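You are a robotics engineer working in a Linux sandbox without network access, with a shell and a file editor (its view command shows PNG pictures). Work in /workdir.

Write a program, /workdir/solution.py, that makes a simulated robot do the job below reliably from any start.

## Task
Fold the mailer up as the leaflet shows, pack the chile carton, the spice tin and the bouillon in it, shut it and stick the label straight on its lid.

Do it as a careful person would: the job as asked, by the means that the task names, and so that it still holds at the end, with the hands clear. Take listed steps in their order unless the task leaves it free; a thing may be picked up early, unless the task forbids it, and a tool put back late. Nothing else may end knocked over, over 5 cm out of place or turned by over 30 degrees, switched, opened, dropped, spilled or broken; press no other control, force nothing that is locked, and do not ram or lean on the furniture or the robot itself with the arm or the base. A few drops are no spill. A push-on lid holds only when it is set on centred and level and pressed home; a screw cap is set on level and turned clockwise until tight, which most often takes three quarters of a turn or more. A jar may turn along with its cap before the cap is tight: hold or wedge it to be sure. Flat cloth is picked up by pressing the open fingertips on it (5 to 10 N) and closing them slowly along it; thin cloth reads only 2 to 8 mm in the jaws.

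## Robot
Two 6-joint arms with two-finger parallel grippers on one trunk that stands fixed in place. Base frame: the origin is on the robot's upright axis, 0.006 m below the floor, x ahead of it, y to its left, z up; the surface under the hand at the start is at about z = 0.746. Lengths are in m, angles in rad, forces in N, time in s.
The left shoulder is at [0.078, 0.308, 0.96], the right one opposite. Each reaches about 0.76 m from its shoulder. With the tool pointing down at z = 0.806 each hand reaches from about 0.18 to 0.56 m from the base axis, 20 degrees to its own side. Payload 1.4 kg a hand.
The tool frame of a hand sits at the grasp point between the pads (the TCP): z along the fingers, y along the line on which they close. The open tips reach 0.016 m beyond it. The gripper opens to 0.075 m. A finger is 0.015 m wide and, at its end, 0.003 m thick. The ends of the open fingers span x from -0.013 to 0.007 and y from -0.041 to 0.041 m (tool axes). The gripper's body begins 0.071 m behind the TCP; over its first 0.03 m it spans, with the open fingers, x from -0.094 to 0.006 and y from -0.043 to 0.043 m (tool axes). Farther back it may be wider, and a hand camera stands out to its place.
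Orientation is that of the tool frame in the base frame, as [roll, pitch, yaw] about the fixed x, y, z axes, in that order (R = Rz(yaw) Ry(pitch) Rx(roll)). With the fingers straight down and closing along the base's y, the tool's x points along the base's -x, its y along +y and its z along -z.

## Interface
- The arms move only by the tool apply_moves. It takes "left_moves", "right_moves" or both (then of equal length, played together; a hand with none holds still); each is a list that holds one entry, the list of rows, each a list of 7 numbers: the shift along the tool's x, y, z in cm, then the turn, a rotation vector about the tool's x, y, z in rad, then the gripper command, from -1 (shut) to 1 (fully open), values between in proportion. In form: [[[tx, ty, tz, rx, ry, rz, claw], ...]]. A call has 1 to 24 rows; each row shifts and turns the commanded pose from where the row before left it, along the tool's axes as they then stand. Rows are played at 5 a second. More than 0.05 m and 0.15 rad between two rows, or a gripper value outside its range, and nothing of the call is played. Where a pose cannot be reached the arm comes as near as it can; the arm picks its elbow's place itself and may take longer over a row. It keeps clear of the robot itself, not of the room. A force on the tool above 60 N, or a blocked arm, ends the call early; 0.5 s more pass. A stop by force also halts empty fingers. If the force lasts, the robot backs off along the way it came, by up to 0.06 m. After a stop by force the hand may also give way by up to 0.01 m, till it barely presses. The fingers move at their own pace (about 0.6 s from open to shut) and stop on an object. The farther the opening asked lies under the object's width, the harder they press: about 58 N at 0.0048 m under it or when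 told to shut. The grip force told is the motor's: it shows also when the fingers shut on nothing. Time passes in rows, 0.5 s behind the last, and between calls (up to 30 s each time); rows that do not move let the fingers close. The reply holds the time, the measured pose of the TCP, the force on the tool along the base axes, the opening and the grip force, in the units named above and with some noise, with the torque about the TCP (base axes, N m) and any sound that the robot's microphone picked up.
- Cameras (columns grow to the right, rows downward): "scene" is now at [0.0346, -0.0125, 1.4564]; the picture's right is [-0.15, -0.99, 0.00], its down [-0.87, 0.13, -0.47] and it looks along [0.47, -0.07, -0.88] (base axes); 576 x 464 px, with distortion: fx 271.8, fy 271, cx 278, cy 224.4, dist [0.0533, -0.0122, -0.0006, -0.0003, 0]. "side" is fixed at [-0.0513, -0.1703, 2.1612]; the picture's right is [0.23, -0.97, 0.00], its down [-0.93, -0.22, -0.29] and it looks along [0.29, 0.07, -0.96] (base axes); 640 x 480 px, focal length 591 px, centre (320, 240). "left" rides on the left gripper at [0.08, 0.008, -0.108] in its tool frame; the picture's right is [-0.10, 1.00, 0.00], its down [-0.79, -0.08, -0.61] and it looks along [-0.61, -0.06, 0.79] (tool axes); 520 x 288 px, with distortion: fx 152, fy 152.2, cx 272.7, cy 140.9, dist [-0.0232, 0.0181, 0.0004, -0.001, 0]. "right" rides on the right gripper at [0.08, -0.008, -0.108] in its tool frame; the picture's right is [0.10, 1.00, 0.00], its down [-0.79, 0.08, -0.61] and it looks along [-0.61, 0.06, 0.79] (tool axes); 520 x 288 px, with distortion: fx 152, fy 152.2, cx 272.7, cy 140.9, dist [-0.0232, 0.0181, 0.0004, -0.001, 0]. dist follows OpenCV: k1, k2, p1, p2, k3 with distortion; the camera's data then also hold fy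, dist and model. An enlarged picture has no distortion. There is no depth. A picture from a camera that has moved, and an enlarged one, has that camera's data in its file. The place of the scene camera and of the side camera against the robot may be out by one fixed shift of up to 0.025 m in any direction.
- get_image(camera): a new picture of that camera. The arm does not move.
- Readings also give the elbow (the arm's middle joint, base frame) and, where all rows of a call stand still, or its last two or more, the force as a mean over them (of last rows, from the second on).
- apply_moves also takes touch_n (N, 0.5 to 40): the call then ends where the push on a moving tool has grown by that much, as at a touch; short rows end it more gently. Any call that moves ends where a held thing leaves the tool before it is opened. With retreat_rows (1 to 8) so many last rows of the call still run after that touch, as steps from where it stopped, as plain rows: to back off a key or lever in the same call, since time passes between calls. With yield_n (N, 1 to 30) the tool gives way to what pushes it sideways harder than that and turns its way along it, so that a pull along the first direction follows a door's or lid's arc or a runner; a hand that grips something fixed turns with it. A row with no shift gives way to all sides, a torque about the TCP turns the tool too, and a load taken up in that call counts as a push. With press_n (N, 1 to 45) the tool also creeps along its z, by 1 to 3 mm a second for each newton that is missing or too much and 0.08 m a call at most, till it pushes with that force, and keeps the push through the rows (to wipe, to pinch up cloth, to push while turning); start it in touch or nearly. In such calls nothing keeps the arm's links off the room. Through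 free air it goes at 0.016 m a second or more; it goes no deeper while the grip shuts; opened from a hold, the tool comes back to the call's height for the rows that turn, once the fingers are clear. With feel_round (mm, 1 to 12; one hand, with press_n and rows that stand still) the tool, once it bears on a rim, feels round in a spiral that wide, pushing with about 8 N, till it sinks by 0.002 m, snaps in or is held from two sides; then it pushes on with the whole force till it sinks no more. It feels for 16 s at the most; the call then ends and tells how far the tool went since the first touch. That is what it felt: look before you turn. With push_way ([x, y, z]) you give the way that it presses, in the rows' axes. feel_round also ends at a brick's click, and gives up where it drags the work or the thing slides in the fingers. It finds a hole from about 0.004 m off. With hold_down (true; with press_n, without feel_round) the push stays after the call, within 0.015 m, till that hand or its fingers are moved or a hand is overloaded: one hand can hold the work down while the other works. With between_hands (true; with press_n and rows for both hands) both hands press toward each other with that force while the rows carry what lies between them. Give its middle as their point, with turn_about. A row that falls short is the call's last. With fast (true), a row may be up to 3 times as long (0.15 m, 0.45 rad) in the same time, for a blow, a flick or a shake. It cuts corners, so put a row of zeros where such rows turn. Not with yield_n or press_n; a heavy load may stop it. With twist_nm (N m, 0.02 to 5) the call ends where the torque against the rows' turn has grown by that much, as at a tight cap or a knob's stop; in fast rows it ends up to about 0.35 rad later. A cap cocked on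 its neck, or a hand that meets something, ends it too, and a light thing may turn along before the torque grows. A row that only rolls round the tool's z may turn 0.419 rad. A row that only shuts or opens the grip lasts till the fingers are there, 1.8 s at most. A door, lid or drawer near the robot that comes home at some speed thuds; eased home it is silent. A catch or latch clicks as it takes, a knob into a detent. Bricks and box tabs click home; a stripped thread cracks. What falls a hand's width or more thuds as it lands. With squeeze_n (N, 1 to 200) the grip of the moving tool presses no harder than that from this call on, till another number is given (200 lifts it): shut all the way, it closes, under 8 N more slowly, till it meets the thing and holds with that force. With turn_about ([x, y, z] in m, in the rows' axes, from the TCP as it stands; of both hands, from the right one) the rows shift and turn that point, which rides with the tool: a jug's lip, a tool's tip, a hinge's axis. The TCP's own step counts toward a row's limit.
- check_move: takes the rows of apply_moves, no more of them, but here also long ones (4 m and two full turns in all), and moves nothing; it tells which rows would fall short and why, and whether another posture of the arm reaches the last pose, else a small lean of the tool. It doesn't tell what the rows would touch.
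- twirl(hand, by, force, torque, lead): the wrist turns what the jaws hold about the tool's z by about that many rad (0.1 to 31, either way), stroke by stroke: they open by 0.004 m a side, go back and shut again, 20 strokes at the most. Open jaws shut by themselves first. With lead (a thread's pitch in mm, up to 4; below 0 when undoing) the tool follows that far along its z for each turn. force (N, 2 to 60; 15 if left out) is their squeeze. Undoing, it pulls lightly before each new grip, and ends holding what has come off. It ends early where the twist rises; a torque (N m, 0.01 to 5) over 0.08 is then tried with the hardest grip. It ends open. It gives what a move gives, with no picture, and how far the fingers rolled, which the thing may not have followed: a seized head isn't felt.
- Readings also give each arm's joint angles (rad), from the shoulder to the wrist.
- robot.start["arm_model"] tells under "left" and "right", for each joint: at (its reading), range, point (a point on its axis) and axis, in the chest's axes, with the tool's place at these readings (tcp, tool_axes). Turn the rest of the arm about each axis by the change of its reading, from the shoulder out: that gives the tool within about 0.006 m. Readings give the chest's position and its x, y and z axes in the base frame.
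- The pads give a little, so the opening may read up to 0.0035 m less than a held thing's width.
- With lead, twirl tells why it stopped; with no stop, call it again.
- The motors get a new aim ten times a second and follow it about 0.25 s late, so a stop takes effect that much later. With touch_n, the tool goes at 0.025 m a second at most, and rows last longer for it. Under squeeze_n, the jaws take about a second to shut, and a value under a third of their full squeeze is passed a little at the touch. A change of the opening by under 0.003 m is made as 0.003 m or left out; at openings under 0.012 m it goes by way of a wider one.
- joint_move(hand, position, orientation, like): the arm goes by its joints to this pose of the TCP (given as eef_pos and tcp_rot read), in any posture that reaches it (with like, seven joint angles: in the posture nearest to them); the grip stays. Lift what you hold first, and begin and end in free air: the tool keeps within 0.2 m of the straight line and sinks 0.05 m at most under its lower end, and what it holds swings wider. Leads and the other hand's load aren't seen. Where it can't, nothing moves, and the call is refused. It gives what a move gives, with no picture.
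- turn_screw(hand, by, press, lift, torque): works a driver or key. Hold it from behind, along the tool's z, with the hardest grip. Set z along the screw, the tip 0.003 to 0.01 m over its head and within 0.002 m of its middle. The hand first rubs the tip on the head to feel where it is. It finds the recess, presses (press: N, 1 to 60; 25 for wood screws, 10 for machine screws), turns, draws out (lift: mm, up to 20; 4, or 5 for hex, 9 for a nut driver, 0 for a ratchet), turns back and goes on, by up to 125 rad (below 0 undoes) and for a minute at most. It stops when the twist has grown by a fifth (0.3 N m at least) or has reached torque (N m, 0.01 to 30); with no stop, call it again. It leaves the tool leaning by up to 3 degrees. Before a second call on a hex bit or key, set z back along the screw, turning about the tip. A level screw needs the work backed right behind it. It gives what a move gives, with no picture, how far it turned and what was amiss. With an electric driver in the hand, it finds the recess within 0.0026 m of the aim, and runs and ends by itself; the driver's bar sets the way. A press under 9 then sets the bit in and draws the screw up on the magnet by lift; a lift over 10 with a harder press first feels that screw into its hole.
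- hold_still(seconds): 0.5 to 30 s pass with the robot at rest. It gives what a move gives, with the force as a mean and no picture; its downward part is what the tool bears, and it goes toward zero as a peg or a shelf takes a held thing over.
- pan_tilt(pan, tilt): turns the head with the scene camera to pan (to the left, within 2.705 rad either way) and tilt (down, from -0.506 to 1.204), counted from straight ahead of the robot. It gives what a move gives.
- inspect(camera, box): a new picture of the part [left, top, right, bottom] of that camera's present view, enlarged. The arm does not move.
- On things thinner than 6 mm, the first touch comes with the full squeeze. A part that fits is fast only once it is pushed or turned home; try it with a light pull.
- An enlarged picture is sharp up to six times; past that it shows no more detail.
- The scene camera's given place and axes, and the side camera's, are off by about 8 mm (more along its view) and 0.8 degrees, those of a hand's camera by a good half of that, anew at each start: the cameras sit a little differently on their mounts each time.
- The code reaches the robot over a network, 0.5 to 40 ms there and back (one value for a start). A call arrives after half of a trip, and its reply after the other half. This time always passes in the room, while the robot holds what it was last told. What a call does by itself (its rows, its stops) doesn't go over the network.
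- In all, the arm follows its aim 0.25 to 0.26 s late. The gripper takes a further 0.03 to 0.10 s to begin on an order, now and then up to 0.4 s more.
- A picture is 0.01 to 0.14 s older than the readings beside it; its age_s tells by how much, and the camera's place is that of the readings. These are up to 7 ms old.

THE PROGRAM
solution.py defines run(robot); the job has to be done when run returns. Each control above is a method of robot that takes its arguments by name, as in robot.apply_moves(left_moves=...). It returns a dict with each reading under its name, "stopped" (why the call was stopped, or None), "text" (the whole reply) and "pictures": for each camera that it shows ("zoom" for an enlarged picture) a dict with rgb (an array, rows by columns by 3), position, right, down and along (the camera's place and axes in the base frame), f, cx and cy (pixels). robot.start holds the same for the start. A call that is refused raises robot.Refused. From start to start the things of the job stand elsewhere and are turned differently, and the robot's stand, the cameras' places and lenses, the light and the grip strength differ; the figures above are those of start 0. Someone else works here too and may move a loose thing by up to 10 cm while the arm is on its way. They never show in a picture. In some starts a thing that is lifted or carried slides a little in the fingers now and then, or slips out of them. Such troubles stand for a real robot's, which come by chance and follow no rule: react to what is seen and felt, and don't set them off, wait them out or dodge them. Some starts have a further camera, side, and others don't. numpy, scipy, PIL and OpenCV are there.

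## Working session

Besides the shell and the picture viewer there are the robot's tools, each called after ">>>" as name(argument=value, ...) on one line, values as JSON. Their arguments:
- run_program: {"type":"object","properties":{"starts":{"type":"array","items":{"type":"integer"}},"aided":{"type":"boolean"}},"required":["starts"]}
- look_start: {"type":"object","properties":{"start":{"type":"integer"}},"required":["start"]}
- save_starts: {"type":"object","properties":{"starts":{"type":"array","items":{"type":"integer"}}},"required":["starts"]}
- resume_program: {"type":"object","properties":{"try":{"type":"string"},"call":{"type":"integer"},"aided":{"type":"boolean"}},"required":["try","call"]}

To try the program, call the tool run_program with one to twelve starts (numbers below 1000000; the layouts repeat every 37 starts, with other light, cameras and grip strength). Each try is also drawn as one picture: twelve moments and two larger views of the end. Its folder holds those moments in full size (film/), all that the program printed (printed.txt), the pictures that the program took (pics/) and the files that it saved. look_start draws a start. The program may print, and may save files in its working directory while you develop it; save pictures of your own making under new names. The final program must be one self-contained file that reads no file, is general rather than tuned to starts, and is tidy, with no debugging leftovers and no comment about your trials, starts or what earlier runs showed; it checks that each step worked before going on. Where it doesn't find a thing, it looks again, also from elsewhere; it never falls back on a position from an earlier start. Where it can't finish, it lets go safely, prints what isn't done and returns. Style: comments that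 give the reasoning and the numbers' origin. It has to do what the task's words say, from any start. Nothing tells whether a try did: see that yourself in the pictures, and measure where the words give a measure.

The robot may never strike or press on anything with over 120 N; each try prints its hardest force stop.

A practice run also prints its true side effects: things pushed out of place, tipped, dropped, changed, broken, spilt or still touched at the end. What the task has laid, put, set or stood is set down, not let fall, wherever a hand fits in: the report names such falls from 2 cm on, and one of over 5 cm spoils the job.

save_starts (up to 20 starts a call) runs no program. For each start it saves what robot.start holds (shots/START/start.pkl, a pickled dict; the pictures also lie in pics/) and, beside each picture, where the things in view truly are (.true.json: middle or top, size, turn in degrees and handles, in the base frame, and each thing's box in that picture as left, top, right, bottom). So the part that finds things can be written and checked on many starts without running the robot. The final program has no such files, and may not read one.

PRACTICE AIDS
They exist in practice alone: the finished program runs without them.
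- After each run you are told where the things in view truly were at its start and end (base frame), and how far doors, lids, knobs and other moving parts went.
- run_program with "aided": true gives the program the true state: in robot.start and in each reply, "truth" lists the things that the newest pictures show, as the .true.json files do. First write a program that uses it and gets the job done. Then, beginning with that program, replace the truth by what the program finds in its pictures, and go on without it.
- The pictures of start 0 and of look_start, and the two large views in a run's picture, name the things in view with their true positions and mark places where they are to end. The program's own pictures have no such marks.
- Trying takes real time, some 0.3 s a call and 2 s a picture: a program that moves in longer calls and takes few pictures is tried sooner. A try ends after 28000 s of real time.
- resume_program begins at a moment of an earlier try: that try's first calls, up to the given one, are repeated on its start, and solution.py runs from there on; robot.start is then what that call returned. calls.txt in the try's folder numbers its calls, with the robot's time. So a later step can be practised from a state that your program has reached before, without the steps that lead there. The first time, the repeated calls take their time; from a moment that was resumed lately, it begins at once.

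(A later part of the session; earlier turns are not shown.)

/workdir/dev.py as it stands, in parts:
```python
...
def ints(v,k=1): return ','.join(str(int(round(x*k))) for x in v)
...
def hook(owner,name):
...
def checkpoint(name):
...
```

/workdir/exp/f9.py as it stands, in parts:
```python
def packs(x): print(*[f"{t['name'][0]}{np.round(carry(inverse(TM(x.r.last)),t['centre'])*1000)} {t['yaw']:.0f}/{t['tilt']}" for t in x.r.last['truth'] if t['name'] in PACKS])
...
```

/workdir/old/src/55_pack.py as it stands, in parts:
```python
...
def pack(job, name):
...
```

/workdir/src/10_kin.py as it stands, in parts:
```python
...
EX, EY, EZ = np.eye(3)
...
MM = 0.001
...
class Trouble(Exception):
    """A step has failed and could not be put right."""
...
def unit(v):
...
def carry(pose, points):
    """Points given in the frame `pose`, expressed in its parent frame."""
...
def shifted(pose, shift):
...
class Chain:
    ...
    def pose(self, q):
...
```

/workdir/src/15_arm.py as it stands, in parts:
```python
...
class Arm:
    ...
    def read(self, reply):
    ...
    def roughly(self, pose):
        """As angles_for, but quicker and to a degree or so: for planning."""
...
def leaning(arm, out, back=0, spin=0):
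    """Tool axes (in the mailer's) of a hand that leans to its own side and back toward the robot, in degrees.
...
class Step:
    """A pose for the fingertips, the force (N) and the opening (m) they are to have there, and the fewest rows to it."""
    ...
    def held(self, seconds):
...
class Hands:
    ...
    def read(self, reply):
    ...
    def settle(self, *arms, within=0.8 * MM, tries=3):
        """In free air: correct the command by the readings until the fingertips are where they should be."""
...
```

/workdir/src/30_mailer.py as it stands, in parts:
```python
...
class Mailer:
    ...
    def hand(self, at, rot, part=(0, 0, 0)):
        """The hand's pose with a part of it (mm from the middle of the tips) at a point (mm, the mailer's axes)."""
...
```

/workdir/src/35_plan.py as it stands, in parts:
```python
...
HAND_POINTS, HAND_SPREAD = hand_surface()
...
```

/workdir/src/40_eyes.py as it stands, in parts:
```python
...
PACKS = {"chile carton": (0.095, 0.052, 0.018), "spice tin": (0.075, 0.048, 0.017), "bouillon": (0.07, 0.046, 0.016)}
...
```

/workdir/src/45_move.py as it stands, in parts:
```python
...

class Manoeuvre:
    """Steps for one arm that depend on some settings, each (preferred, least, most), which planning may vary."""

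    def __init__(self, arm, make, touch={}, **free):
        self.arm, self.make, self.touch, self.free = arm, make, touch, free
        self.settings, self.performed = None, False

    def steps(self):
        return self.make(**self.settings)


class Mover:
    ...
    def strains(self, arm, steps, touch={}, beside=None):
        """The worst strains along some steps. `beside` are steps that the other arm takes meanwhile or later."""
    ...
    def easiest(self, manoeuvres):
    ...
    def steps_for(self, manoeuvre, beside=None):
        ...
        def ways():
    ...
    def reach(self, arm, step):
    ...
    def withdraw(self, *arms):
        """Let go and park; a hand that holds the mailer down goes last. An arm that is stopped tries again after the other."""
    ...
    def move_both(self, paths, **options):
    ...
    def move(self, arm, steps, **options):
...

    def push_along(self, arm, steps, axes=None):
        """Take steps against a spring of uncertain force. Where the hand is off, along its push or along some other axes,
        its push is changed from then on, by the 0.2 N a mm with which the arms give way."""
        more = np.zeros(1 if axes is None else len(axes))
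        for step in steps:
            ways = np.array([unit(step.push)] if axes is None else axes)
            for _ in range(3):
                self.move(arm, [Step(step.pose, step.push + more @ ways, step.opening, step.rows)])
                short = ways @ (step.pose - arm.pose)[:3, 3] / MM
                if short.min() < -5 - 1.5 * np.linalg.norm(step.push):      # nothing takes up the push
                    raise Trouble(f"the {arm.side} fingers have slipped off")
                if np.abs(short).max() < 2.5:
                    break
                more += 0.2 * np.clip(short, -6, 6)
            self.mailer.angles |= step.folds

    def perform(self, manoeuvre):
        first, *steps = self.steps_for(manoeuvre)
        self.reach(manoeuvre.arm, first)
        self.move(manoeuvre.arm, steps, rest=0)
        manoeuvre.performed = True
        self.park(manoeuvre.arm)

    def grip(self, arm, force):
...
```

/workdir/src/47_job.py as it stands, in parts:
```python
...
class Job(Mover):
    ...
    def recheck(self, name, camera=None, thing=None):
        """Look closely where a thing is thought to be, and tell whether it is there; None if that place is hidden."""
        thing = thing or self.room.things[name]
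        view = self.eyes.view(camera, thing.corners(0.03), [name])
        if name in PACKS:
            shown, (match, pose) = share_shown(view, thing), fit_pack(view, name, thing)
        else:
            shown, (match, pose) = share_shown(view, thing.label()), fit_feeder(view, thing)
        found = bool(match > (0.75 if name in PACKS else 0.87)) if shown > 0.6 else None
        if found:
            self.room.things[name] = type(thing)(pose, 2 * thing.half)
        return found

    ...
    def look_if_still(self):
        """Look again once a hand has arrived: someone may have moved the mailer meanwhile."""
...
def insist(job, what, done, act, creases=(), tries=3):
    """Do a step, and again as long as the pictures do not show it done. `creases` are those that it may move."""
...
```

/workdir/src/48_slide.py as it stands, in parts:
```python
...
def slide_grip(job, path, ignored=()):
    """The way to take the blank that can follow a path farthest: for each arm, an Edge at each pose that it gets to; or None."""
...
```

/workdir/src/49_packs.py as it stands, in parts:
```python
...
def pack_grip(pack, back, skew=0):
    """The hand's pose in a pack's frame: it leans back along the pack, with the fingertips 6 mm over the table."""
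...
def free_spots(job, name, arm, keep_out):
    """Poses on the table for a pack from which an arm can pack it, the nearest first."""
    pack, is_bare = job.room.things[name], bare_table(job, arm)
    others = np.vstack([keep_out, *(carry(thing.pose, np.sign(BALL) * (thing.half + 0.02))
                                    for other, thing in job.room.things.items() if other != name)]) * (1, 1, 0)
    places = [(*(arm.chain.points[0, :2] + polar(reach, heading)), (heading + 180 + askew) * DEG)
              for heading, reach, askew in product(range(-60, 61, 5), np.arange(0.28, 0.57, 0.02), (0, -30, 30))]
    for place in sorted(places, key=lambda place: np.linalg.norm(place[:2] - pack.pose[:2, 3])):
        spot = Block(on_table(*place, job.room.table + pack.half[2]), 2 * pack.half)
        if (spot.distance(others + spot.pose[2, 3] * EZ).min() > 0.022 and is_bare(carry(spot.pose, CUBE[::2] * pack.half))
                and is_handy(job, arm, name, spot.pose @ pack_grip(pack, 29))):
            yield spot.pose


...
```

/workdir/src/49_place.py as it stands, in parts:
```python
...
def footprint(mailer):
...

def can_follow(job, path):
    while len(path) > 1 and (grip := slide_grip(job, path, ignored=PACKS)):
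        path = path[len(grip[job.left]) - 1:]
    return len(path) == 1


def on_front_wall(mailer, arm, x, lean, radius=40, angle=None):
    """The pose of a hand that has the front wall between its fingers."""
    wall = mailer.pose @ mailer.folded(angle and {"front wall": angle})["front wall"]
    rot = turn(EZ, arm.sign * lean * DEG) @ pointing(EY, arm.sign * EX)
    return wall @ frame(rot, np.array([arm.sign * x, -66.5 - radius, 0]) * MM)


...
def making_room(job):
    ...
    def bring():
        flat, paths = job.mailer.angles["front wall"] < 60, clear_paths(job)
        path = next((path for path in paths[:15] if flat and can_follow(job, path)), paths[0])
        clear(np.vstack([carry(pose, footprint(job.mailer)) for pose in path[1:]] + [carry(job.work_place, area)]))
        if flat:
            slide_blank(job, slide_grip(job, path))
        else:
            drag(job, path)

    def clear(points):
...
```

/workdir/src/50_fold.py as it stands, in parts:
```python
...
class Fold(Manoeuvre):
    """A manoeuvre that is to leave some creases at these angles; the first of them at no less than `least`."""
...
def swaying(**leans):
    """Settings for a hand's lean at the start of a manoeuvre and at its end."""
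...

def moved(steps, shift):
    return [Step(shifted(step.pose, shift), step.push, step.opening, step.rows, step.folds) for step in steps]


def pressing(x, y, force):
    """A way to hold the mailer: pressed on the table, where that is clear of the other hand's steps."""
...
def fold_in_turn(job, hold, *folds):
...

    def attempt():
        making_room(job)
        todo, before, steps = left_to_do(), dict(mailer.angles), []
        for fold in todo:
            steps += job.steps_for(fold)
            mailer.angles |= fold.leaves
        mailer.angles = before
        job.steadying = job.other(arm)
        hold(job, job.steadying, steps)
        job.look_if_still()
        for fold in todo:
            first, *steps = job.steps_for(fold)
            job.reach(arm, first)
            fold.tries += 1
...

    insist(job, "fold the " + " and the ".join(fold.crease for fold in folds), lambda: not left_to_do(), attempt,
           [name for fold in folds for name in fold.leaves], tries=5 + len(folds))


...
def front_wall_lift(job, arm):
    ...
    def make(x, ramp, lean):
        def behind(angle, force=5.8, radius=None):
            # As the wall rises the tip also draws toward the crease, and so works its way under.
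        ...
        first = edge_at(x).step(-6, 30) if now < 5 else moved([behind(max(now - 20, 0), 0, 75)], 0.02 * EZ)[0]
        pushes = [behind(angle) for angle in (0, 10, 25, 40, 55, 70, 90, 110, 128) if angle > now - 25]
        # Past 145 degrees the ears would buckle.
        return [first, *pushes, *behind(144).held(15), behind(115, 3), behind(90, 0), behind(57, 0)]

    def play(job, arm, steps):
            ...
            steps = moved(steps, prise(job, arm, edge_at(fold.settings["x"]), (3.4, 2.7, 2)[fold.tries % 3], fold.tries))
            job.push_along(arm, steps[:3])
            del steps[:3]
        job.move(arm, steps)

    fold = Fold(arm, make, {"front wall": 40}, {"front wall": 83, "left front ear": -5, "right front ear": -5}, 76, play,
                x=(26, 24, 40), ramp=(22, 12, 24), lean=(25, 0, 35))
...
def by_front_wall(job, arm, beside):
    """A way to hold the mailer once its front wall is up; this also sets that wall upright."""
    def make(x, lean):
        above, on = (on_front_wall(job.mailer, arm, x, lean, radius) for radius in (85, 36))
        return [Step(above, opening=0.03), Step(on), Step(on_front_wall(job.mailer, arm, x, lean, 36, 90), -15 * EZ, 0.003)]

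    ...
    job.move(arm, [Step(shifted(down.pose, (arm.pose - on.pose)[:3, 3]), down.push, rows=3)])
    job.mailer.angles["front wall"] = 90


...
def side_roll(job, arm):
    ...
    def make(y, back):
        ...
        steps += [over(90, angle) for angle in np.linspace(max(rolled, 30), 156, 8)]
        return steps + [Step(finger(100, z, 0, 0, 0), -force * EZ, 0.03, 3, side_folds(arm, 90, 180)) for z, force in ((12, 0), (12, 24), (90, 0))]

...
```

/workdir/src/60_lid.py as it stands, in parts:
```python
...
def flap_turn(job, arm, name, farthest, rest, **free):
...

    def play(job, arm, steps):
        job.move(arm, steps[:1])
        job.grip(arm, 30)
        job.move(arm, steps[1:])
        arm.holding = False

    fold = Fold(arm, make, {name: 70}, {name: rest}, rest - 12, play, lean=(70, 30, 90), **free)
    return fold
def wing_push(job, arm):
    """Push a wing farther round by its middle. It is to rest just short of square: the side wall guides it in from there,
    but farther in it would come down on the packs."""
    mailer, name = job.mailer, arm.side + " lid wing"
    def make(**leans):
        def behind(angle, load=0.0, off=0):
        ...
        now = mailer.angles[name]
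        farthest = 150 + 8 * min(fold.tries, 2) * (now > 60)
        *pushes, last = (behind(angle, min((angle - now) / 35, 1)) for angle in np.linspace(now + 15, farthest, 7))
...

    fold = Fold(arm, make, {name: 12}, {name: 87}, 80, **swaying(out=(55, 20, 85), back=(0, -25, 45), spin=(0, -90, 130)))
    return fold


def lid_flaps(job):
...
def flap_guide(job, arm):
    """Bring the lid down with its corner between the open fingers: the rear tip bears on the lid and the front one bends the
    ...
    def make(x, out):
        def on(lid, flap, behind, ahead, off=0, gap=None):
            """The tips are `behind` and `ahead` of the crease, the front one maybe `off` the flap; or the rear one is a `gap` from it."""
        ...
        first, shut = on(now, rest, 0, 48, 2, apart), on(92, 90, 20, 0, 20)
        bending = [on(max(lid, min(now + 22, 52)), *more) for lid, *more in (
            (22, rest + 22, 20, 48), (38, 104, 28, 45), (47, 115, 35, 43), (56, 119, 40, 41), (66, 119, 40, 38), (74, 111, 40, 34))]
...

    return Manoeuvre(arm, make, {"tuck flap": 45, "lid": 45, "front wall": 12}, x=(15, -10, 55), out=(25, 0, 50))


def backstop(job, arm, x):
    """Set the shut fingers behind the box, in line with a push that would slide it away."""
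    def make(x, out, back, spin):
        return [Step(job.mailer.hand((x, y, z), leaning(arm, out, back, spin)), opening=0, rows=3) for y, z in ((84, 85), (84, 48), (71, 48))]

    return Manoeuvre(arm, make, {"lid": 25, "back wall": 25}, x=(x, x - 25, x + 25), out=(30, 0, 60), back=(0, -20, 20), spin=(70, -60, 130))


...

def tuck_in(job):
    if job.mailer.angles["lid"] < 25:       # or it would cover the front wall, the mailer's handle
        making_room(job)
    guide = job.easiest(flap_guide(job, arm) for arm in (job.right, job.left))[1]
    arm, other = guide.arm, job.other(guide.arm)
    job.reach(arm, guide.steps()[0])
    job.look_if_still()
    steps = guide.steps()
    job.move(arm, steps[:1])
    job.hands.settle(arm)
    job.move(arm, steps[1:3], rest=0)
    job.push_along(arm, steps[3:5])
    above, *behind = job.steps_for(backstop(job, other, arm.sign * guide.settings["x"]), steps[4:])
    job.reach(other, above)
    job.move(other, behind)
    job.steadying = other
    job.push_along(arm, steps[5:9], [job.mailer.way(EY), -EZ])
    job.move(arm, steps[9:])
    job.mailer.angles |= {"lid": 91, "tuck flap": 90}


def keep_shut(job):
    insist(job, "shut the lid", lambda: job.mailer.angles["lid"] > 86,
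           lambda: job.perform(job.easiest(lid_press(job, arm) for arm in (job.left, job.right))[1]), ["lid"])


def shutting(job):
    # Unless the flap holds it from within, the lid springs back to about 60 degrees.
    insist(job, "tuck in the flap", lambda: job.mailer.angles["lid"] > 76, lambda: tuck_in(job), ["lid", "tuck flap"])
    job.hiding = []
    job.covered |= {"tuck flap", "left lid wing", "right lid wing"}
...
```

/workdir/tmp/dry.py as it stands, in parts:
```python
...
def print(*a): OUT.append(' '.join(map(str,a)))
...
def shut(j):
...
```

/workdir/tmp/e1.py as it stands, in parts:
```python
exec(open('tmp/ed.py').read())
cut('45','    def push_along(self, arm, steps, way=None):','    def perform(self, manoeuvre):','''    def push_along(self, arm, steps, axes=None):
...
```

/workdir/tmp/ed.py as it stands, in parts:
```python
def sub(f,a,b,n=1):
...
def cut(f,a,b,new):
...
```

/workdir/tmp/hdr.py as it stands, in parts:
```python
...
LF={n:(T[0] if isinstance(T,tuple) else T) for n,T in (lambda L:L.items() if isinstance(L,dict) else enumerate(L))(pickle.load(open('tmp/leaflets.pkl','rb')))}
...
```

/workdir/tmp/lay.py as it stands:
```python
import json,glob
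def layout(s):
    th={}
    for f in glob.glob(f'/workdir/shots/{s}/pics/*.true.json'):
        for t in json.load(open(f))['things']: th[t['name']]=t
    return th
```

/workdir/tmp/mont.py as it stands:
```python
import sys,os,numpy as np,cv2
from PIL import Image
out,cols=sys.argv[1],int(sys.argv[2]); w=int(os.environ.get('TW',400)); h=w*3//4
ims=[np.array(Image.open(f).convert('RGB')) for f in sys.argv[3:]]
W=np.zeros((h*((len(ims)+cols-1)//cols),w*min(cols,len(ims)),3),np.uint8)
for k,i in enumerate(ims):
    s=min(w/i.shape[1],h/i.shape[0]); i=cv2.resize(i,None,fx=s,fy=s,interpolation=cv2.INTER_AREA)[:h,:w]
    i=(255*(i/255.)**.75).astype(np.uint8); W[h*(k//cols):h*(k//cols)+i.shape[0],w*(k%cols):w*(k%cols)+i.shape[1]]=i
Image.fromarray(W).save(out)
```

```bash
cd /workdir && cat src/35_plan.py
```

```text
# ------------------------------------------------------------- keeping clear

def hand_surface():
    """Points (m) all over a shut hand and its camera, and for each the finger it moves with (-1, 1; 0 for none)."""
    points = []
    for back in (1, 8, 16, 26, 36, 46, 54, 64, 76):        # each finger is a plate with one straight and one slanting edge
        slant, thick = np.interp(back, (0, 54, 64), (-6, -58, -94)), np.interp(back, (0, 16, 66), (2.3, 5.5, 25))
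        points += [(x, side * y, -back, side) for x in np.linspace(slant, 6, int((6 - slant) / 13) + 2)
                   for side in (-1, 1) for y in (0, thick)]
    points += [(x, y, -back, 0) for back in (87, 102, 117) for x in np.linspace(-95, 5, 8) for y in np.linspace(-44, 44, 7)
               if back == 87 or abs(y) == 44 or x in (-95, 5)]
    points += [(x, y, -back, 0) for x in (68, 85, 102) for y in (-28, -9, 9, 28) for back in (116, 135, 155)]
    points += [(x, y, -130, 0) for x in (20, 36, 52) for y in (-15, 15)]
    return np.array(points)[:, :3] * MM, np.array(points)[:, 3:] * EY / 2


HAND_POINTS, HAND_SPREAD = hand_surface()
FINGERS = [np.flatnonzero(side * HAND_SPREAD[:, 1] > 0) for side in (-1, 1)]
# Balls cover each arm, for keeping the two apart; they were sized to agree with check_move. These (tool axes) are
# those of the two fingers, the gripper's body, its camera and, the last two, its motors.
HAND_BALLS = np.array([(0, 1, 0), (0, -1, 0), (-25, 1, -40), (-25, -1, -40), (-75, 19, -75), (-75, -19, -75), (-10, 16, -80),
                       (-10, -16, -80), (86, 0, -125), (36, 0, -120), (-44, 0, -130), (-45, 0, -175)]) * MM
BALL_SPREAD = np.outer([1, -1] * 3 + [0] * 6, EY / 2)
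BALL_RADII = np.array([11, 11, 32, 32, 27, 27, 31, 31, 24, 20, 34, 34, 49, 31, 39, 32, 65, 58]) * MM
GRIPPER_BALLS, ARM_BALLS = slice(10), slice(10, None)


def arm_balls(arm, q, opening=0):
    """The middles of the balls round the hand, the wrist's two motors, the forearm and the elbow's motor."""
    tool, (_, _, elbow, pitch, yaw, _), axes = arm.chain.links(q)
    forearm = turn(axes[2], 0.24) @ (elbow - pitch)     # it runs past the elbow, 60 mm off its axis
    return np.vstack([carry(tool, HAND_BALLS + opening * BALL_SPREAD), pitch, yaw + 0.85 * (yaw - carry(tool, arm.chain.wrist)),
                      pitch + np.outer((0.19, 0.48, 0.86), forearm), elbow - 0.03 * axes[2]])


def ball_gaps(balls, others, real):
    """Each ball's gap to the other arm in any of some postures. The robot itself lets the two grippers meet,
    so between those only real postures count."""
    gaps = np.linalg.norm(balls[:, None] - others[:, None], axis=-1).min(0, initial=1) - BALL_RADII - BALL_RADII[:, None]
    if not real:
        gaps[GRIPPER_BALLS, GRIPPER_BALLS] = 1
    return gaps.min(1)


def sides_of(corners):
    """Outward normals of a convex polygon's sides, and their distances from the origin."""
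    corners = corners[:, :2]
    runs = np.roll(corners, -1, axis=0) - corners
    normals = runs[:, ::-1] * (1, -1) / np.linalg.norm(runs, axis=1, keepdims=True)
    normals *= np.sign(np.sum((corners - corners.mean(0)) * normals, axis=1, keepdims=True))
    return normals, np.sum(corners * normals, axis=1)


PANEL_SIDES = {name: sides_of(panel[3]) for name, panel in PANELS.items()}
PANEL_DOTS = {name: np.array([dot for dot in grid_mm(range(-220, 235, 24), range(-120, 317, 24)) if np.all(normals @ dot[:2] < offsets)]).reshape(-1, 3)
              for name, (normals, offsets) in PANEL_SIDES.items()}


CUBE = grid_mm(*[(-1000, 1000)] * 3)


class Block:
    """A box-shaped thing: its pose and half its size."""

    def __init__(self, pose, size):
        self.pose, self.half = pose, np.divide(size, 2)

    def corners(self, wider=0):
        return carry(self.pose, CUBE * (self.half + wider))

    def distance(self, points):
        beyond = np.abs(carry(inverse(self.pose), points)) - self.half
        return np.linalg.norm(np.maximum(beyond, 0), axis=-1) + np.minimum(beyond.max(-1), 0)


class Flap:
    """A panel of the mailer where it stands."""

    def __init__(self, name, pose):
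        self.name, self.back = name, inverse(pose)

    def distance(self, points):
        """The points start with a hand's. Card is thin, so a finger that has points on both sides counts as through."""
        local, (normals, offsets) = carry(self.back, points), PANEL_SIDES[self.name]
        beside, above = (local[:, :2] @ normals.T - offsets).max(1), local[:, 2]
        gaps = np.hypot(np.maximum(beside, 0), above)
        for finger in FINGERS if gaps.min() < 10 * MM else ():
            facing = finger[beside[finger] < 0]
            if len(facing) and above[facing].min() < 0 < above[facing].max():
                through = facing[above[facing] * (above[facing].max() + above[facing].min()) <= 0]
                gaps[through] = -np.minimum(gaps[through], -beside[through])
        return gaps - CARD / 2


def raised_flaps(mailer, folds=None):
    frames = mailer.folded(folds)
    return [Flap(name, mailer.pose @ frames[name]) for name, panel in PANELS.items()
            if mailer.pose[2, 2] < 0.99 or max(panel[3] @ frames[name][2, :3]) + frames[name][2, 3] > 8 * MM]


# Seen face on and far from the floor, the open lid's parts are known only to about 14 mm.
LID_PARTS = {"lid", "tuck flap", "left lid wing", "right lid wing"}

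# The plate that carries the arms juts out over the table. The hands also stay out from under it.
PLATE = Block(frame(pos=(0, 0, 0.82)), (0.32, 1.1, 0.2))


def shortfall(gaps, wanted):
    """By how many mm the nearest gap is under the wanted one; further such gaps add a little, to show the way out."""
    short = np.maximum(wanted - gaps / MM, 0)
    return short.max(initial=0) + 0.03 * short.sum()


class Room:
    """All that the arms have to keep clear of."""

    def __init__(self, mailer, table):
        self.mailer, self.table, self.things = mailer, table, {}
        self.slack = 0.025      # how much farther to keep from things as long as the arms' errors are unknown
        self.caution = 0.0      # and how much farther from the robot itself, once it has refused a move

    def body_strains(self, balls, others, real=True):
        """`others` are the other arm's balls in its real postures and in its commanded ones."""
        kind, apart = "" if real else "pushing ", np.minimum(ball_gaps(balls, others[0], real), ball_gaps(balls, others[1], False))
        return {kind + "plate": shortfall(PLATE.distance(balls) - BALL_RADII - self.caution, 17),
                kind + "arm": shortfall(apart - self.caution, 22)}

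    def strains(self, arm, pose, q, opening, flaps, others, touch={}, load=NO_LOAD):
        """How much (about mm) a hand's pose and its arm's posture lack of the wanted gaps.
        `touch` tells for things and flaps how many mm of the fingers may touch them."""
        balls, radii = arm_balls(arm, q, opening), BALL_RADII[ARM_BALLS]
        hand = np.vstack([HAND_POINTS + opening * HAND_SPREAD, load])
        points = np.vstack([carry(pose, hand), balls[ARM_BALLS]])
        sizes = np.append(np.zeros(len(hand)), radii)
        behind = np.concatenate([-HAND_POINTS[:, 2] / MM, np.zeros(len(load)), np.full(len(radii), 200)])
        out = self.body_strains(balls, others)
        out["table"] = shortfall((points[:, 2] - sizes)[behind > 40] - self.table, 12)
        for name, thing in [*self.things.items(), *((flap.name, flap) for flap in flaps)]:
            slack = self.slack + (name in LID_PARTS and LID_PARTS.isdisjoint(touch)) * 0.014
            gaps, beyond = thing.distance(points) - sizes - slack, behind - touch.get(name, -50)
            if gaps.min() < 8 * MM:
                out[name] = max(out.get(name, 0), shortfall(gaps[beyond > 0], np.minimum(beyond[beyond > 0] / 7, 8)))
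        return out


def reluctance(free, settings):
    """A small cost for settings that are not the preferred ones."""
    return 4 * sum(((settings[name] - preferred) / (most - least)) ** 2 for name, (preferred, least, most) in free.items())


def search(cost, free, start=None):
    """The values of the `free` settings, each (preferred, least, most), that cost least: a pattern search from
    the preferred ones, and from random ones as long as these leave a real strain."""
    preferred, low, high = np.array(list(free.values()), float).reshape(-1, 3).T
    span, random = high - low, np.random.default_rng(0)

    def total(values):
        settings = dict(zip(free, values))
        return cost(settings) + reluctance(free, settings)

    def descend(values):
        least = total(values)
        for share in (0.2, 0.1, 0.05, 0.025):
            moved = least > 0.3
            while moved:
                moved = False
                for change in np.vstack([np.diag(span), -np.diag(span)]) * share:
                    tried = np.clip(values + change, low, high)
                    if (tried != values).any() and (worth := total(tried)) < least - 0.02:
                        values, least, moved = tried, worth, True
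        return least, values

    least, best = descend(preferred if start is None else np.array([start[name] for name in free]))
    for _ in range(2):
        if least > 7:
            worth, values = descend(min(random.uniform(low, high, (40, len(span))), key=total))
            if worth < least:
                least, best = worth, values
    return dict(zip(free, best))
```

```bash
cd /workdir && cat tmp/ed.py && python3 - <<'E'
exec(open('tmp/ed.py').read())
sub('50','''def moved(steps, shift):
    return [Step(shifted(step.pose, shift), step.push, step.opening, step.rows, step.folds) for step in steps]


''','')
sub('45','''class Manoeuvre:''','''def moved(steps, shift):
    return [Step(shifted(step.pose, shift), step.push, step.opening, step.rows, step.folds) for step in steps]


class Manoeuvre:''')
cut('45','    def push_along(','    def perform(','''    def bear_on(self, steps, leads, ways):
        """Take a step with one or both arms against springs of uncertain force. The arms are soft, so each aims
        ahead by its lead; the leads grow here as long as the hands are found off along some ways."""
        for _ in range(4):
            self.move_both({arm: moved([step], leads.setdefault(arm, np.zeros(3))) for arm, step in steps.items()})
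            short = {arm: ways @ (step.pose - arm.pose)[:3, 3] for arm, step in steps.items()}
            off = [arm for arm in steps if np.abs(short[arm]).max() > 2.8 * MM]
            if not off:
                break
            for arm in off:
                leads[arm] += 0.7 * np.clip(short[arm], -9 * MM, 9 * MM) @ ways      # all of it would make the joints hunt
        for step in steps.values():
            self.mailer.angles |= step.folds or {}

''')
sub('50','''            job.push_along(arm, steps[:3])
            del steps[:3]
''','''            leads = {}
            for step in steps[:3]:
                job.bear_on({arm: step}, leads, unit(step.push)[None])
                if leads[arm] @ unit(step.push) < -14 * MM:      # nothing takes up the push
                    raise Trouble("the finger has slipped off")
            del steps[:3]
''')
sub('50','''        pushes = [behind(angle) for angle in (0, 10, 25, 40, 55, 70, 90, 110, 128) if angle > now - 25]
        # Past 145 degrees the ears would buckle.
        return [first, *pushes, *behind(144).held(15), behind(115, 3), behind(90, 0), behind(57, 0)]
''','''        # A crease that has been folded before resists fully only from where that ended.
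        pushes = [behind(angle, np.interp(angle, (now, now / 0.58), (0, 5.8)) if now > 5 else 5.8)
                  for angle in (0, 10, 25, 40, 55, 70, 90, 110, 128) if angle > now - 25]
        # Past 145 degrees the ears would buckle.
        return [first, *pushes, *behind(144, 5.8).held(15), behind(115, 3), behind(90, 0), behind(70, 0), behind(66, 0, 85)]
''')
sub('50','def behind(angle, force=5.8, radius=None):','def behind(angle, force, radius=None):')
sub('50','"right front ear": -5}, 76, play,','"right front ear": -5}, 72, play,')
sub('50','''    """A way to hold the mailer once its front wall is up; this also sets that wall upright."""''',
'''    """A way to hold the mailer once its front wall is up. This also sets that wall almost upright:
    if it leant inward at all, the side walls would catch on it."""''')
sub('50','x, lean, 36, 90), -15','x, lean, 36, 87), -15')
sub('50','''    job.mailer.angles["front wall"] = 90
''','''    job.mailer.angles["front wall"] = max(job.mailer.angles["front wall"], 88)
''')
sub('50','''" and the ".join(fold.crease for fold in folds)''','''" and the ".join(dict.fromkeys(fold.crease for fold in folds))''')
# harder push on retries
sub('50','''((12, 0), (12, 24), (90, 0))''','''((12, 0), (12, 34 if fold.tries else 26), (90, 0))''')
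sub('47','''        thing = thing or self.room.things[name]
''','''        least = 0.87 if name not in PACKS else 0.75 if thing else 0.62     # a new place needs the better match
        thing = thing or self.room.things[name]
''')
sub('47','bool(match > (0.75 if name in PACKS else 0.87))','bool(match > least)')
sub('60','''    """Push a wing farther round by its middle. It is to rest just short of square: the side wall guides it in from there,
    but farther in it would come down on the packs."""''','''    """Push a wing farther round by its middle. It is to rest square: under 85 degrees it would catch on the side wall,
    and over 100 it would come down on the packs."""''')
sub('60','farthest = 150 + 8 * min(fold.tries, 2) * (now > 60)','farthest = 158 if now < 60 else 166')
sub('60','''    fold = Fold(arm, make, {name: 12}, {name: 87}, 80, **swaying(out=(55, 20, 85), back=(0, -25, 45), spin=(0, -90, 130)))
    return fold
''','''    def play(job, arm, steps):
        job.move(arm, steps)
        fold.least = 91 - 4 * fold.tries      # the pictures tell a wing's angle only to some degrees

    fold = Fold(arm, make, {name: 12}, {name: 90}, 95, play, **swaying(out=(55, 20, 85), back=(0, -25, 45), spin=(0, -90, 130)))
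    return fold
''')
cut('60','        bending = [on(','    return Manoeuvre(arm, make, {"tuck flap": 45','''        bending = [on(max(lid, min(now + 22, 54)), *more) for lid, *more in (
            (22, rest + 22, 20, 48), (30, 96, 24, 46), (38, 104, 28, 45), (44, 112, 32, 44), (50, 118, 37, 42), (56, 120, 40, 41),
            (62, 120, 40, 39), (68, 118, 40, 37), (74, 111, 40, 34))]
        return [*moved([first], 0.03 * EZ), first, on(min(now + 13, 54), rest + 5, 0, 48, 0, apart), *bending, on(78, 100, 35, 15, 15),
                *Step(shut.pose, -11 * EZ, shut.opening, 8, shut.folds).held(8), shut, *moved([shut], 0.05 * EZ)]

''')
sub('60','''        return [Step(job.mailer.hand((x, y, z), leaning(arm, out, back, spin)), opening=0, rows=3) for y, z in ((84, 85), (84, 48), (71, 48))]

    return Manoeuvre(arm, make, {"lid": 25, "back wall": 25}, x=(x, x - 25, x + 25), out=(30, 0, 60), back=(0, -20, 20), spin=(70, -60, 130))
''','''        return [Step(job.mailer.hand((x, y, z), leaning(arm, out, back, spin)), opening=0, rows=3) for y, z in ((88, 85), (88, 48), (71, 48))]

    above, *behind = job.steps_for(Manoeuvre(arm, make, {"lid": 25, "back wall": 25}, x=(x, x - 25, x + 25), out=(30, 0, 60),
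                                             back=(0, -20, 20), spin=(70, -60, 130)), beside)
    job.reach(arm, above)
    job.move(arm, behind, rest=0)
    return behind[-1]
''')
sub('60','def backstop(job, arm, x):','def backstop(job, arm, x, beside):')
sub('60','''in line with a push that would slide it away."""''','''in line with a push that would slide it away; gives the step at which they are to stay."""''')
cut('60','def tuck_in(job):','def keep_shut','''def tuck_in(job):
    guide = job.easiest(flap_guide(job, arm) for arm in (job.right, job.left))[1]
    arm, other = guide.arm, job.other(guide.arm)
    job.reach(arm, guide.steps()[0])
    job.look_if_still()
    steps, aims, leads = guide.steps(), {}, {}
    job.move(arm, steps[:1])
    job.hands.settle(arm)
    try:
        job.move(arm, steps[1:3], rest=0)
        for count, step in enumerate(steps[3:12], 3):
            if other not in aims and job.mailer.angles["lid"] >= 38:       # only then is there room behind the lid
                aims[other] = backstop(job, other, arm.sign * guide.settings["x"], steps[count - 1:])
            job.bear_on(aims | {arm: step}, leads, np.diag((0.6, 1, 1)) @ job.mailer.pose[:3, :3].T)
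            if np.linalg.norm((step.pose - arm.pose)[:3, 3]) > 0.014 and np.linalg.norm(leads[arm]) > 0.03:
                raise Trouble("the lid has caught on a wall")
        job.move(arm, steps[12:])
    except Trouble:     # the lid's corner is still between the fingers, and would be dragged along
        job.withdraw(other)
        job.move(arm, steps[:1], pace=0.012)
        raise
    job.mailer.angles |= {"lid": 91, "tuck flap": 90}
    job.steadying = other


''')
sub('60','''    # Unless the flap holds it from within, the lid springs back to about 60 degrees.
    insist(job, "tuck in the flap", lambda: job.mailer.angles["lid"] > 76, lambda: tuck_in(job), ["lid", "tuck flap"])
''','''    def attempt():
        if next(again) and angles["lid"] < 25:      # farther down, the lid covers the front wall by which the mailer is held
            lid_flaps(job)
        tuck_in(job)

    # Unless the flap holds it from within, the lid springs back to about 60 degrees.
    again = count()
    insist(job, "tuck in the flap", lambda: job.mailer.angles["lid"] > 76, attempt, ["lid", "tuck flap"], tries=4)
'''.replace('and angles[','and job.mailer.angles[').replace('again = count()','again = iter(range(4))'))
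E
sed -n 40,85p src/48_slide.py; cat dry; cat tmp/hdr.py | head -70
```

```text
def sub(f,a,b,n=1):
    f='/workdir/'+f if '/' in f or f.startswith('dev') else __import__('glob').glob('/workdir/src/'+f+'*')[0]
    s=open(f).read(); assert a in s,(f,a); open(f,'w').write(s.replace(a,b) if n==0 else s.replace(a,b,n))
def cut(f,a,b,new):
    f='/workdir/'+f if '/' in f else __import__('glob').glob('/workdir/src/'+f+'*')[0]
    s=open(f).read(); i=s.index(a); k=s.index(b,i) if b else len(s); open(f,'w').write(s[:i]+new+s[k:]); return s[i:k]
        inward, edges = np.append(np.subtract(opposite, at), 0), []
        for pose in path:
            edge = Edge(Mailer(pose), at, inward, camera * np.cross(EZ, inward), fork, ramp)
            step = edge.step(-5, 0)
            if arm.roughly(step.pose)[1] < 0.09 or sum((job.strains(arm, [step]) | dict.fromkeys(["arm", *ignored], 0)).values()) > 4:
                break
            edges.append(edge)
        return edges

        apart = [job.strains(job.left, [a.step(12, 0)], beside=[b.step(12, 0)])["arm"] < 4 for a, b in zip(left, right)]
        count = (apart + [False]).index(False)
        return {job.left: left[:count], job.right: right[:count]}

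    best, most = None, 1.2
    for places in OPPOSITES + [pair[::-1] for pair in OPPOSITES]:
        worth = 1 - 1.5 * np.abs(unit(np.subtract(*places))).min()     # a slanting pair may slip
        lefts, rights = ([follow(arm, *ends, camera, *hand) for hand in ((34, 12), (72, 6), (22, 24)) for camera in (1, -1)]
                         for arm, ends in ((job.left, places), (job.right, places[::-1])))
        for left, right in product(lefts, rights):
            if worth * min(len(left), len(right)) > most and worth * len((grip := together(left, right))[job.left]) > most:
                best, most = grip, worth * len(grip[job.left])
    return best


def slide_blank(job, grip):
    """Fingertips on its face only slip. So each hand lays one against an edge, lifts that a little and so draws it along."""
    if grip is None:
        raise Trouble("no two opposite edges are within reach")
    light, firsts = (4, 0.5), {arm: edges[0] for arm, edges in grip.items()}
    for arm, edge in firsts.items():
        job.reach(arm, edge.step(-8, 30))
    job.look_if_still()
    job.move_both({arm: [edge.step(-5, 7)] for arm, edge in firsts.items()})
    job.hands.settle(*grip)
    job.move_both({arm: [edge.step(-4.5, -2, (0, -2))] for arm, edge in firsts.items()})
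    felt = {arm: np.clip((arm.pose - arm.goal)[2, 3] / MM - 2, -3, 2) for arm in grip}
    job.move_both({arm: [edge.step(0, felt[arm] - 2, (5.5, -2)), edge.step(0, felt[arm] - 1, (5.5, -1)), edge.step(0, felt[arm], light, rows=2),
                          edge.step(0, 7, light, rows=5)] for arm, edge in firsts.items()})
    if any((arm.pose - arm.goal)[:3, 3] @ unit(arm.push) > 0.013 for arm in grip):
        raise Trouble("a finger has slipped off the edge")
    job.move_both({arm: [edge.step(0, 7, light, rows=1) for edge in edges[1:]] for arm, edges in grip.items()}, pace=0.01)
    job.move_both({arm: [last.step(0, 2, (2, 0)), last.step(-5, 3), last.step(-12, 40)] for arm, (*_, last) in grip.items()}, rest=0)
    job.mailer.pose = grip[job.left][-1].mailer.pose


#!/bin/bash
# ./dry "list of layouts" "[phases]" : offline dry run on two cores
python3 tmp/dry.py "list($1)[0::2]" "$2" > tmp/d0.txt 2>&1 & python3 tmp/dry.py "list($1)[1::2]" "$2" > tmp/d1.txt 2>&1; wait; cat tmp/d0.txt tmp/d1.txt | sort -n -s -k1,1 | cut -c1-${W:-250}
import glob,os
os.chdir('/workdir'); os.environ['OMP_NUM_THREADS']=os.environ['OPENBLAS_NUM_THREADS']='1'
exec(compile(''.join(open(f).read() for f in sorted(glob.glob('src/[0-9]*.py'))+['dev.py','devgeo.py','tmp/lay.py']),'<src>','exec'))
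D.dry=True
LF={n:(T[0] if isinstance(T,tuple) else T) for n,T in (lambda L:L.items() if isinstance(L,dict) else enumerate(L))(pickle.load(open('tmp/leaflets.pkl','rb')))}
def _look(s,expected={}): s.mailer.angles|=expected
Job.look=_look; Job.find=lambda s,n:None; Job.recheck=lambda *a:where()!="bring_label"; Job.has_moved=lambda *a,**k:False
Eyes.view=lambda *a,**k:None
def fit_pack(v,n,b,free=0): return 1,b.pose
BOX={'front wall':87,'back wall':87}
for s in SIDES: BOX|={s+' front ear':90,s+' back ear':90,s+' outer wall':90,s+' wall top':90,s+' inner wall':90}
def fake(pos=(.42,0),yaw=-90,angles=None,n=None):
    j=D.job=Job(Rec(Fake(31))); j.room.slack=0; z=.74
    if n is not None:
        L=layout(n); z=L['mailer']['centre'][2]
        if pos is None: pos,yaw=L['mailer']['centre'][:2],L['mailer']['yaw']
        P=lambda k:frame(turn(EZ,L[k]['yaw']*DEG),L[k]['centre'])
        j.room.things={k:Block(P(k),PACKS[k]) for k in PACKS}|{'label feeder':Feeder(P('label')@inverse(LABEL_ON_FEEDER),FEEDER_SIZE),'leaflet':Block(LF[n]@LEAFLET_FACE@frame(pos=(0,.15,-.04)),(.43,.31,.1))}
    j.mailer.pose=on_table(*pos,yaw*DEG,z); j.mailer.angles|=angles or {}; j.room.table=z-.0015
    j.hands.move({a:Step(j.rest_pose(a),opening=0) for a in (j.left,j.right)},by_joints=True); return j
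def bare_table(j,arm):
    T=inverse(j.room.things['leaflet'].pose@inverse(LEAFLET_FACE@frame(pos=(0,.15,-.04)))); y=j.room.things['leaflet'].pose[1,3]
    return lambda P:bool(np.all((P[:,1]<y+.95)&(P[:,1]>y-.2)&(P[:,0]>.2)))

@hook(Hands,'read')
def _(old,s,r):
    old(s,r)
    for a in s.arms.values(): a.q=a.aim
```

```bash
cd /workdir && python3 - <<'E'
exec(open('tmp/ed.py').read())
sub('60','if next(again) and job.mailer','if job.mailer')
sub('60','    again = iter(range(4))\n','')
E
cat src/70_run.py exp/full.py tmp/dry.py; python3 tmp/mont.py tmp/m.png 3 $(for s in 10 12 21 33 34 26; do ls shots/$s/pics/*scene.png | head -1; done)
```

```text
# ------------------------------------------------------------- the whole job

STAGES = {"finding the things": getting_ready, "the front wall": front_wall, "the back wall": back_wall, "the ears": ears,
          "the side walls": sides, "packing": packing, "the lid's flaps": lid_flaps, "shutting the lid": shutting, "the label": labelling}


def run(robot):
    job, todo = Job(robot), dict(STAGES)
    try:
        for name, stage in STAGES.items():
            stage(job)
            del todo[name]
    except (Trouble, robot.Refused) as trouble:
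        print(f"Giving up: {trouble}. Not done: {', '.join(todo)}.")
    for arm in (job.left, job.right):
        with suppress(Trouble):
            job.withdraw(arm)
@hook(None,'label_offset')
def _(old,j):
    r=old(j); say('label offset',None if r is None else ints(r*(1000,1000,1/DEG))); return r
def run(robot):
    phases(begin(robot), *STAGES.values())
exec(open('/workdir/tmp/hdr.py').read()); exec(open('tmp/draw.py').read())
OUT=[]
def say(*a,**k):
    t=' '.join(' '.join(map(str,a)).split())
    if not t.startswith('plan'): OUT.append(t.replace('travel strain','T'))
print_=print
def print(*a): OUT.append(' '.join(map(str,a)))
def rep(s,m,beside):
    W=s.strains(m.arm,m.steps(),m.touch,beside)
    if sum(W.values())>int(os.environ.get('S',13)): say(getattr(m.make,'func',m.make).__qualname__.split('.')[0],m.arm.side[0],*[f'{SHORT.get(k,k)}:{v:.0f}' for k,v in W.items() if v>3])
@hook(Mover,'steps_for')
def _(old,s,m,beside=None): st=old(s,m,beside); rep(s,m,beside); return st
@hook(Mover,'easiest')
def _(old,s,ms):
    c,m=old(s,ms)
    if 'pack_pick' not in getattr(m.make,'func',m.make).__qualname__: rep(s,m,None)
    if 'label_tr' in getattr(m.make,'func',m.make).__qualname__: say('L',m.arm.side[0],ints(m.settings.values()))
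    return c,m
@hook(Mover,'grip')
def _(old,s,arm,force):
    old(s,arm,force); near=[k for k in PACKS if k in s.room.things and s.room.things[k].distance(arm.goal[:3,3])<.005]
    if near: arm.width=PACKS[near[0]][1]
@hook(None,'set_aside')
def _(old,j,n,k): old(j,n,k); say('aside',n[0],ints(j.room.things[n].pose[:2,3],100))
@hook(Mover,'perform')
def _(old,s,m):
    old(s,m)
    if 'shove' in getattr(m.make,'func',m.make).__qualname__: st=m.steps(); b=s.room.things[next(iter(m.touch))]; b.pose=shifted(b.pose,(st[2].pose-st[1].pose)[:3,3]*.7); say('SHOVE')
@hook(None,'slide_blank')
def _(old,j,g): old(j,g); say('slide',ints(g[j.left][0].at[:2]),'>',ints(place_of(j.mailer.pose)*(100,100,1/DEG)))
@hook(None,"insist")
def _(old,j,what,done,act,creases=(),tries=3):
    for _ in range(tries):
        if done(): return
        act(); j.withdraw(j.left,j.right)
    if not done(): raise Trouble(what)
@hook(None,'bring_label')
def _(old,j): old(j); j.labelled=np.zeros(3)
def label_offset(j): return getattr(j,'labelled',None)
def boxed(j):
    j.mailer.angles|=BOX; j.work_place=j.mailer.pose=choose_work_place(j,work_area(j.mailer)); say('at',ints(place_of(j.mailer.pose)*(100,100,1/DEG)))
def packed(j):
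    boxed(j); [j.room.things.pop(k) for k in PACKS]
def shut(j):
    packed(j); j.mailer.angles|={'lid':91,'tuck flap':90,'left lid wing':90,'right lid wing':90}
ims=[]
for n in eval(sys.argv[1]):
    t=time.time(); j=fake(None,n=n); OUT.clear(); D.seen.clear(); T=j.mailer.pose
    try:
        for f in eval(sys.argv[2]): f(j)
    except Trouble as e: OUT.append('FAIL '+str(e)+' @'+'/'.join(f.name for f in traceback.extract_tb(e.__traceback__) if f.name[0] not in '_<')[-70:])
    print_(n,'; '.join(dict.fromkeys(OUT)),f'{time.time()-t:.0f}s',flush=True); ims.append(draw(j,[(T,(255,0,0))],str(n),150))
if len(sys.argv)>3: sheet(ims,6)
```

View /workdir/tmp/m.png

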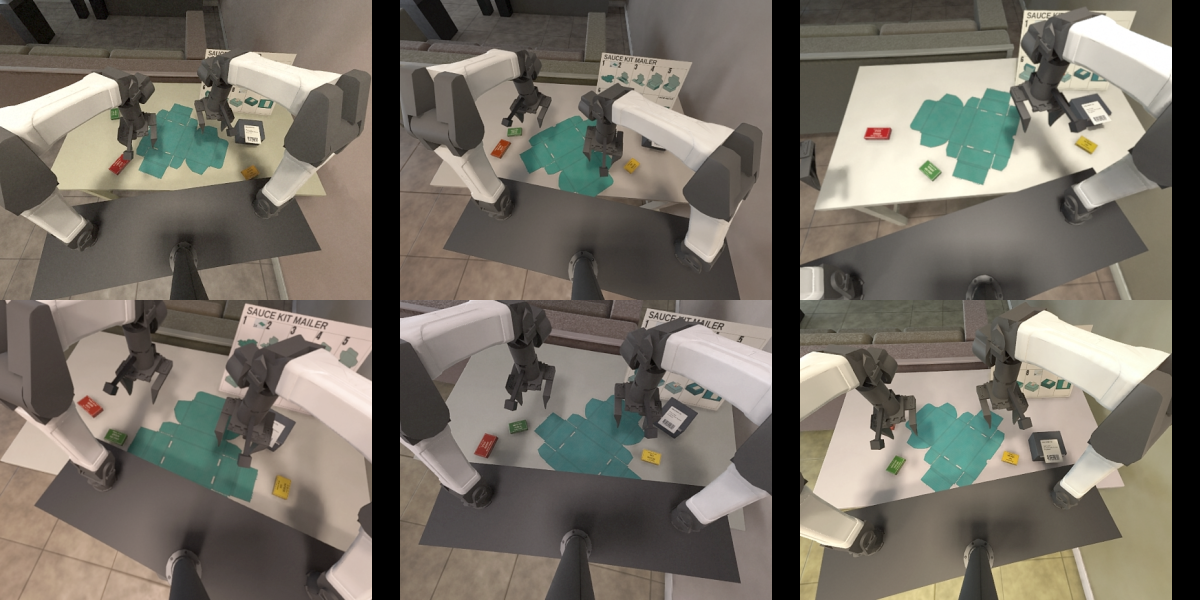

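```bash
cd /workdir && python3 - <<'E'
exec(open('tmp/ed.py').read())
sub('70',''' "the lid's flaps": lid_flaps,''','')
E
cat >> exp/full.py <<'E'
@hook(None,'lid_flaps')
def _(old,j): old(j); checkpoint('lid_flaps')
E
cat tmp/draw.py; python3 - <<'E'
exec(open('tmp/hdr.py').read())
print(' '.join(f"{n}:{ints(layout(n)['mailer']['centre'][:2],100)},{layout(n)['mailer']['yaw']:.0f}" for n in range(37)))
for n in (10,12,21,33,34): print(n,{k[:6]:ints([*np.array(v['centre'][:2])*100,v['yaw']]) for k,v in layout(n).items() if k in (*PACKS,'label feeder')},ints(LF[n][:2,3],100))
E
python3 tmp/dry.py "[10,12,21,33,34]" "[making_room]" 1
```

```text
def draw(j,extra=(),txt='',S=190):
    im=np.full((int(S*.9),int(S*1.4),3),255,np.uint8); px=lambda P:np.int32(np.c_[(.7-P[:,1])*S,(.98-P[:,0])*S])
    for T,c in [(j.mailer.pose,None),*extra]:
        o=np.pad(np.vstack([OUTLINE,OUTLINE[::-1]*(-1,1)]),((0,0),(0,1)))
        cv2.fillPoly(im,[px(carry(T,o))],(200,200,120)) if c is None else cv2.polylines(im,[px(carry(T,o))],True,c)
    for n,b in j.room.things.items(): cv2.fillConvexPoly(im,cv2.convexHull(px(b.corners())),{'c':(0,0,220),'s':(0,170,0),'b':(0,190,230),'l':(90,90,90) if 'feed' in n else (190,190,190)}[n[0]])
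    cv2.line(im,*map(tuple,px(np.array([[.16,.5],[.16,-.5]])).tolist()),(0,0,0)); cv2.putText(im,txt,(3,14),0,.45,(0,0,0)); im[0]=im[:,0]=0; return im
def sheet(ims,cols=5):
    ims=ims+[ims[0]*0]*(-len(ims)%cols); cv2.imwrite('/workdir/tmp/a.png',np.vstack([np.hstack(ims[k:k+cols]) for k in range(0,len(ims),cols)]))
0:34,-6,-79 1:35,2,-116 2:30,4,-84 3:26,-16,-106 4:45,-16,-106 5:24,-9,-95 6:34,-3,-97 7:36,-11,-80 8:34,5,-93 9:33,1,-109 10:48,0,151 11:34,-5,-64 12:44,19,134 13:40,-14,-71 14:27,-7,-66 15:47,-3,-25 16:37,10,-95 17:48,-3,-47 18:35,-2,-84 19:32,5,-109 20:35,15,-115 21:47,-18,-35 22:41,10,-90 23:36,-2,-105 24:39,-3,-95 25:30,16,-76 26:36,-2,-47 27:27,3,-79 28:31,-3,-51 29:34,15,-108 30:34,-9,-83 31:43,-1,-78 32:24,-3,-110 33:26,11,-87 34:27,0,-124 35:32,-8,-129 36:36,6,-86
10 {'chile ': '34,25,-41', 'spice ': '67,29,4', 'bouill': '22,-36,109'} 59,-42
12 {'chile ': '33,50,-8', 'spice ': '44,47,109', 'bouill': '37,-16,-34'} 67,-14
21 {'chile ': '59,25,72', 'spice ': '36,8,-148', 'bouill': '28,-53,30'} 60,-61
33 {'chile ': '30,57,-107', 'spice ': '22,40,-86', 'bouill': '30,-21,1'} 63,-10
34 {'chile ': '26,40,169', 'spice ': '36,30,112', 'bouill': '28,-26,-102'} 58,-35
10 place 41,1,-88; aside c 34,32; aside s 62,35; FAIL that is out of reach @making_room/bring/slide_blank/move_both 5s
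12 place 38,18,-88; aside c 34,58; aside s 49,55; FAIL no two opposite edges are within reach @making_room/bring/slide_blank 10s
21 place 41,0,-88; FAIL there is no free place for the chile carton @making_room/bring/clear/set_aside 3s
33 place 42,24,-76; aside c 27,59; FAIL there is no free place for the spice tin @making_room/bring/clear/set_aside 7s
34 place 41,9,-88; aside s 40,42; FAIL no two opposite edges are within reach @making_room/bring/slide_blank 11s
```

View /workdir/tmp/a.png

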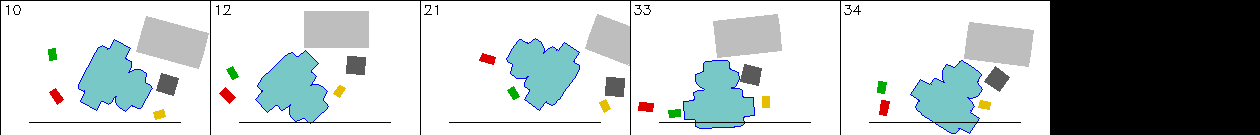

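```bash
cd /workdir && python3 - <<'E'
exec(open('tmp/ed.py').read())
P='src/49_place.py'; K='src/49_packs.py'
cut(P,'def can_follow','def on_front_wall','''def grips_along(job, path):
    """The grips, one after the other, that would bring the blank to the end of a path if no pack were in the way; or none."""
    grips = []
    while len(path) > 1 and (grip := slide_grip(job, path, ignored=PACKS)):
        grips, path = grips + [grip], path[len(grip[job.left]) - 1:]
    return grips * (len(path) == 1)


def finger_marks(grips):
    """Where the fingers are lower than a pack in some grips of the blank."""
    steps, low = [edge.step(-6, 0) for grip in grips for edges in grip.values() for edge in edges], HAND_POINTS[:, 2] > -0.03
    return [carry(step.pose, (HAND_POINTS + step.opening * HAND_SPREAD)[low]) for step in steps]


''')
sub(P,'''        path = next((path for path in paths[:15] if flat and can_follow(job, path)), paths[0])
        clear(np.vstack([carry(pose, footprint(job.mailer)) for pose in path[1:]] + [carry(job.work_place, area)]))
''','''        path, grips = next(((path, grips) for path in paths[:15] if flat and (grips := grips_along(job, path))), (paths[0], []))
        clear(np.vstack([*(carry(pose, footprint(job.mailer)) for pose in path[1:]), carry(job.work_place, area), *finger_marks(grips[:1])]))
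''')
sub('48','''            step = edge.step(-5, 0)
            if arm.roughly(step.pose)[1] < 0.09 or sum((job.strains(arm, [step]) | dict.fromkeys(["arm", *ignored], 0)).values()) > 4:
''','''            low, high = edge.step(-5, 0), edge.step(-12, 40)
            if (arm.roughly(low.pose)[1] < 0.09 or arm.roughly(high.pose)[1] < 0
                    or sum((job.strains(arm, [low]) | dict.fromkeys(["arm", *ignored], 0)).values()) > 4):
''')
sub(K,'''    """Poses on the table for a pack from which an arm can pack it, the nearest first."""''','''    """Poses on the table for a pack, the nearest first; those from which an arm could not pack it come last."""''')
sub(K,'''    for place in sorted(places, key=lambda place: np.linalg.norm(place[:2] - pack.pose[:2, 3])):
''','''    for handy, place in product((True, False), sorted(places, key=lambda place: np.linalg.norm(place[:2] - pack.pose[:2, 3]))):
''')
sub(K,'spot.pose @ pack_grip(pack, 29))):','spot.pose @ pack_grip(pack, 29)) == handy):')
E
./dry "[10,12,21,33,34,35]" "[making_room]"
```

```text
10 place 41,1,-88; aside c 34,32; aside s 62,35; slide 85,-129 > 41,6,-110; slide -235,-12 > 41,1,-88 7s
12 place 38,18,-88; aside c 34,58; aside s 49,55; FAIL no two opposite edges are within reach @making_room/bring/slide_blank 11s
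21 place 41,0,-88; FAIL there is no free place for the chile carton @making_room/bring/clear/set_aside 4s
33 place 42,24,-76; aside c 27,59; FAIL there is no free place for the spice tin @making_room/bring/clear/set_aside 8s
34 place 41,9,-88; aside s 40,42; FAIL no two opposite edges are within reach @making_room/bring/slide_blank 14s
35 place 41,-6,-88; aside s 34,25; slide -235,12 > 41,-6,-88 3s
```

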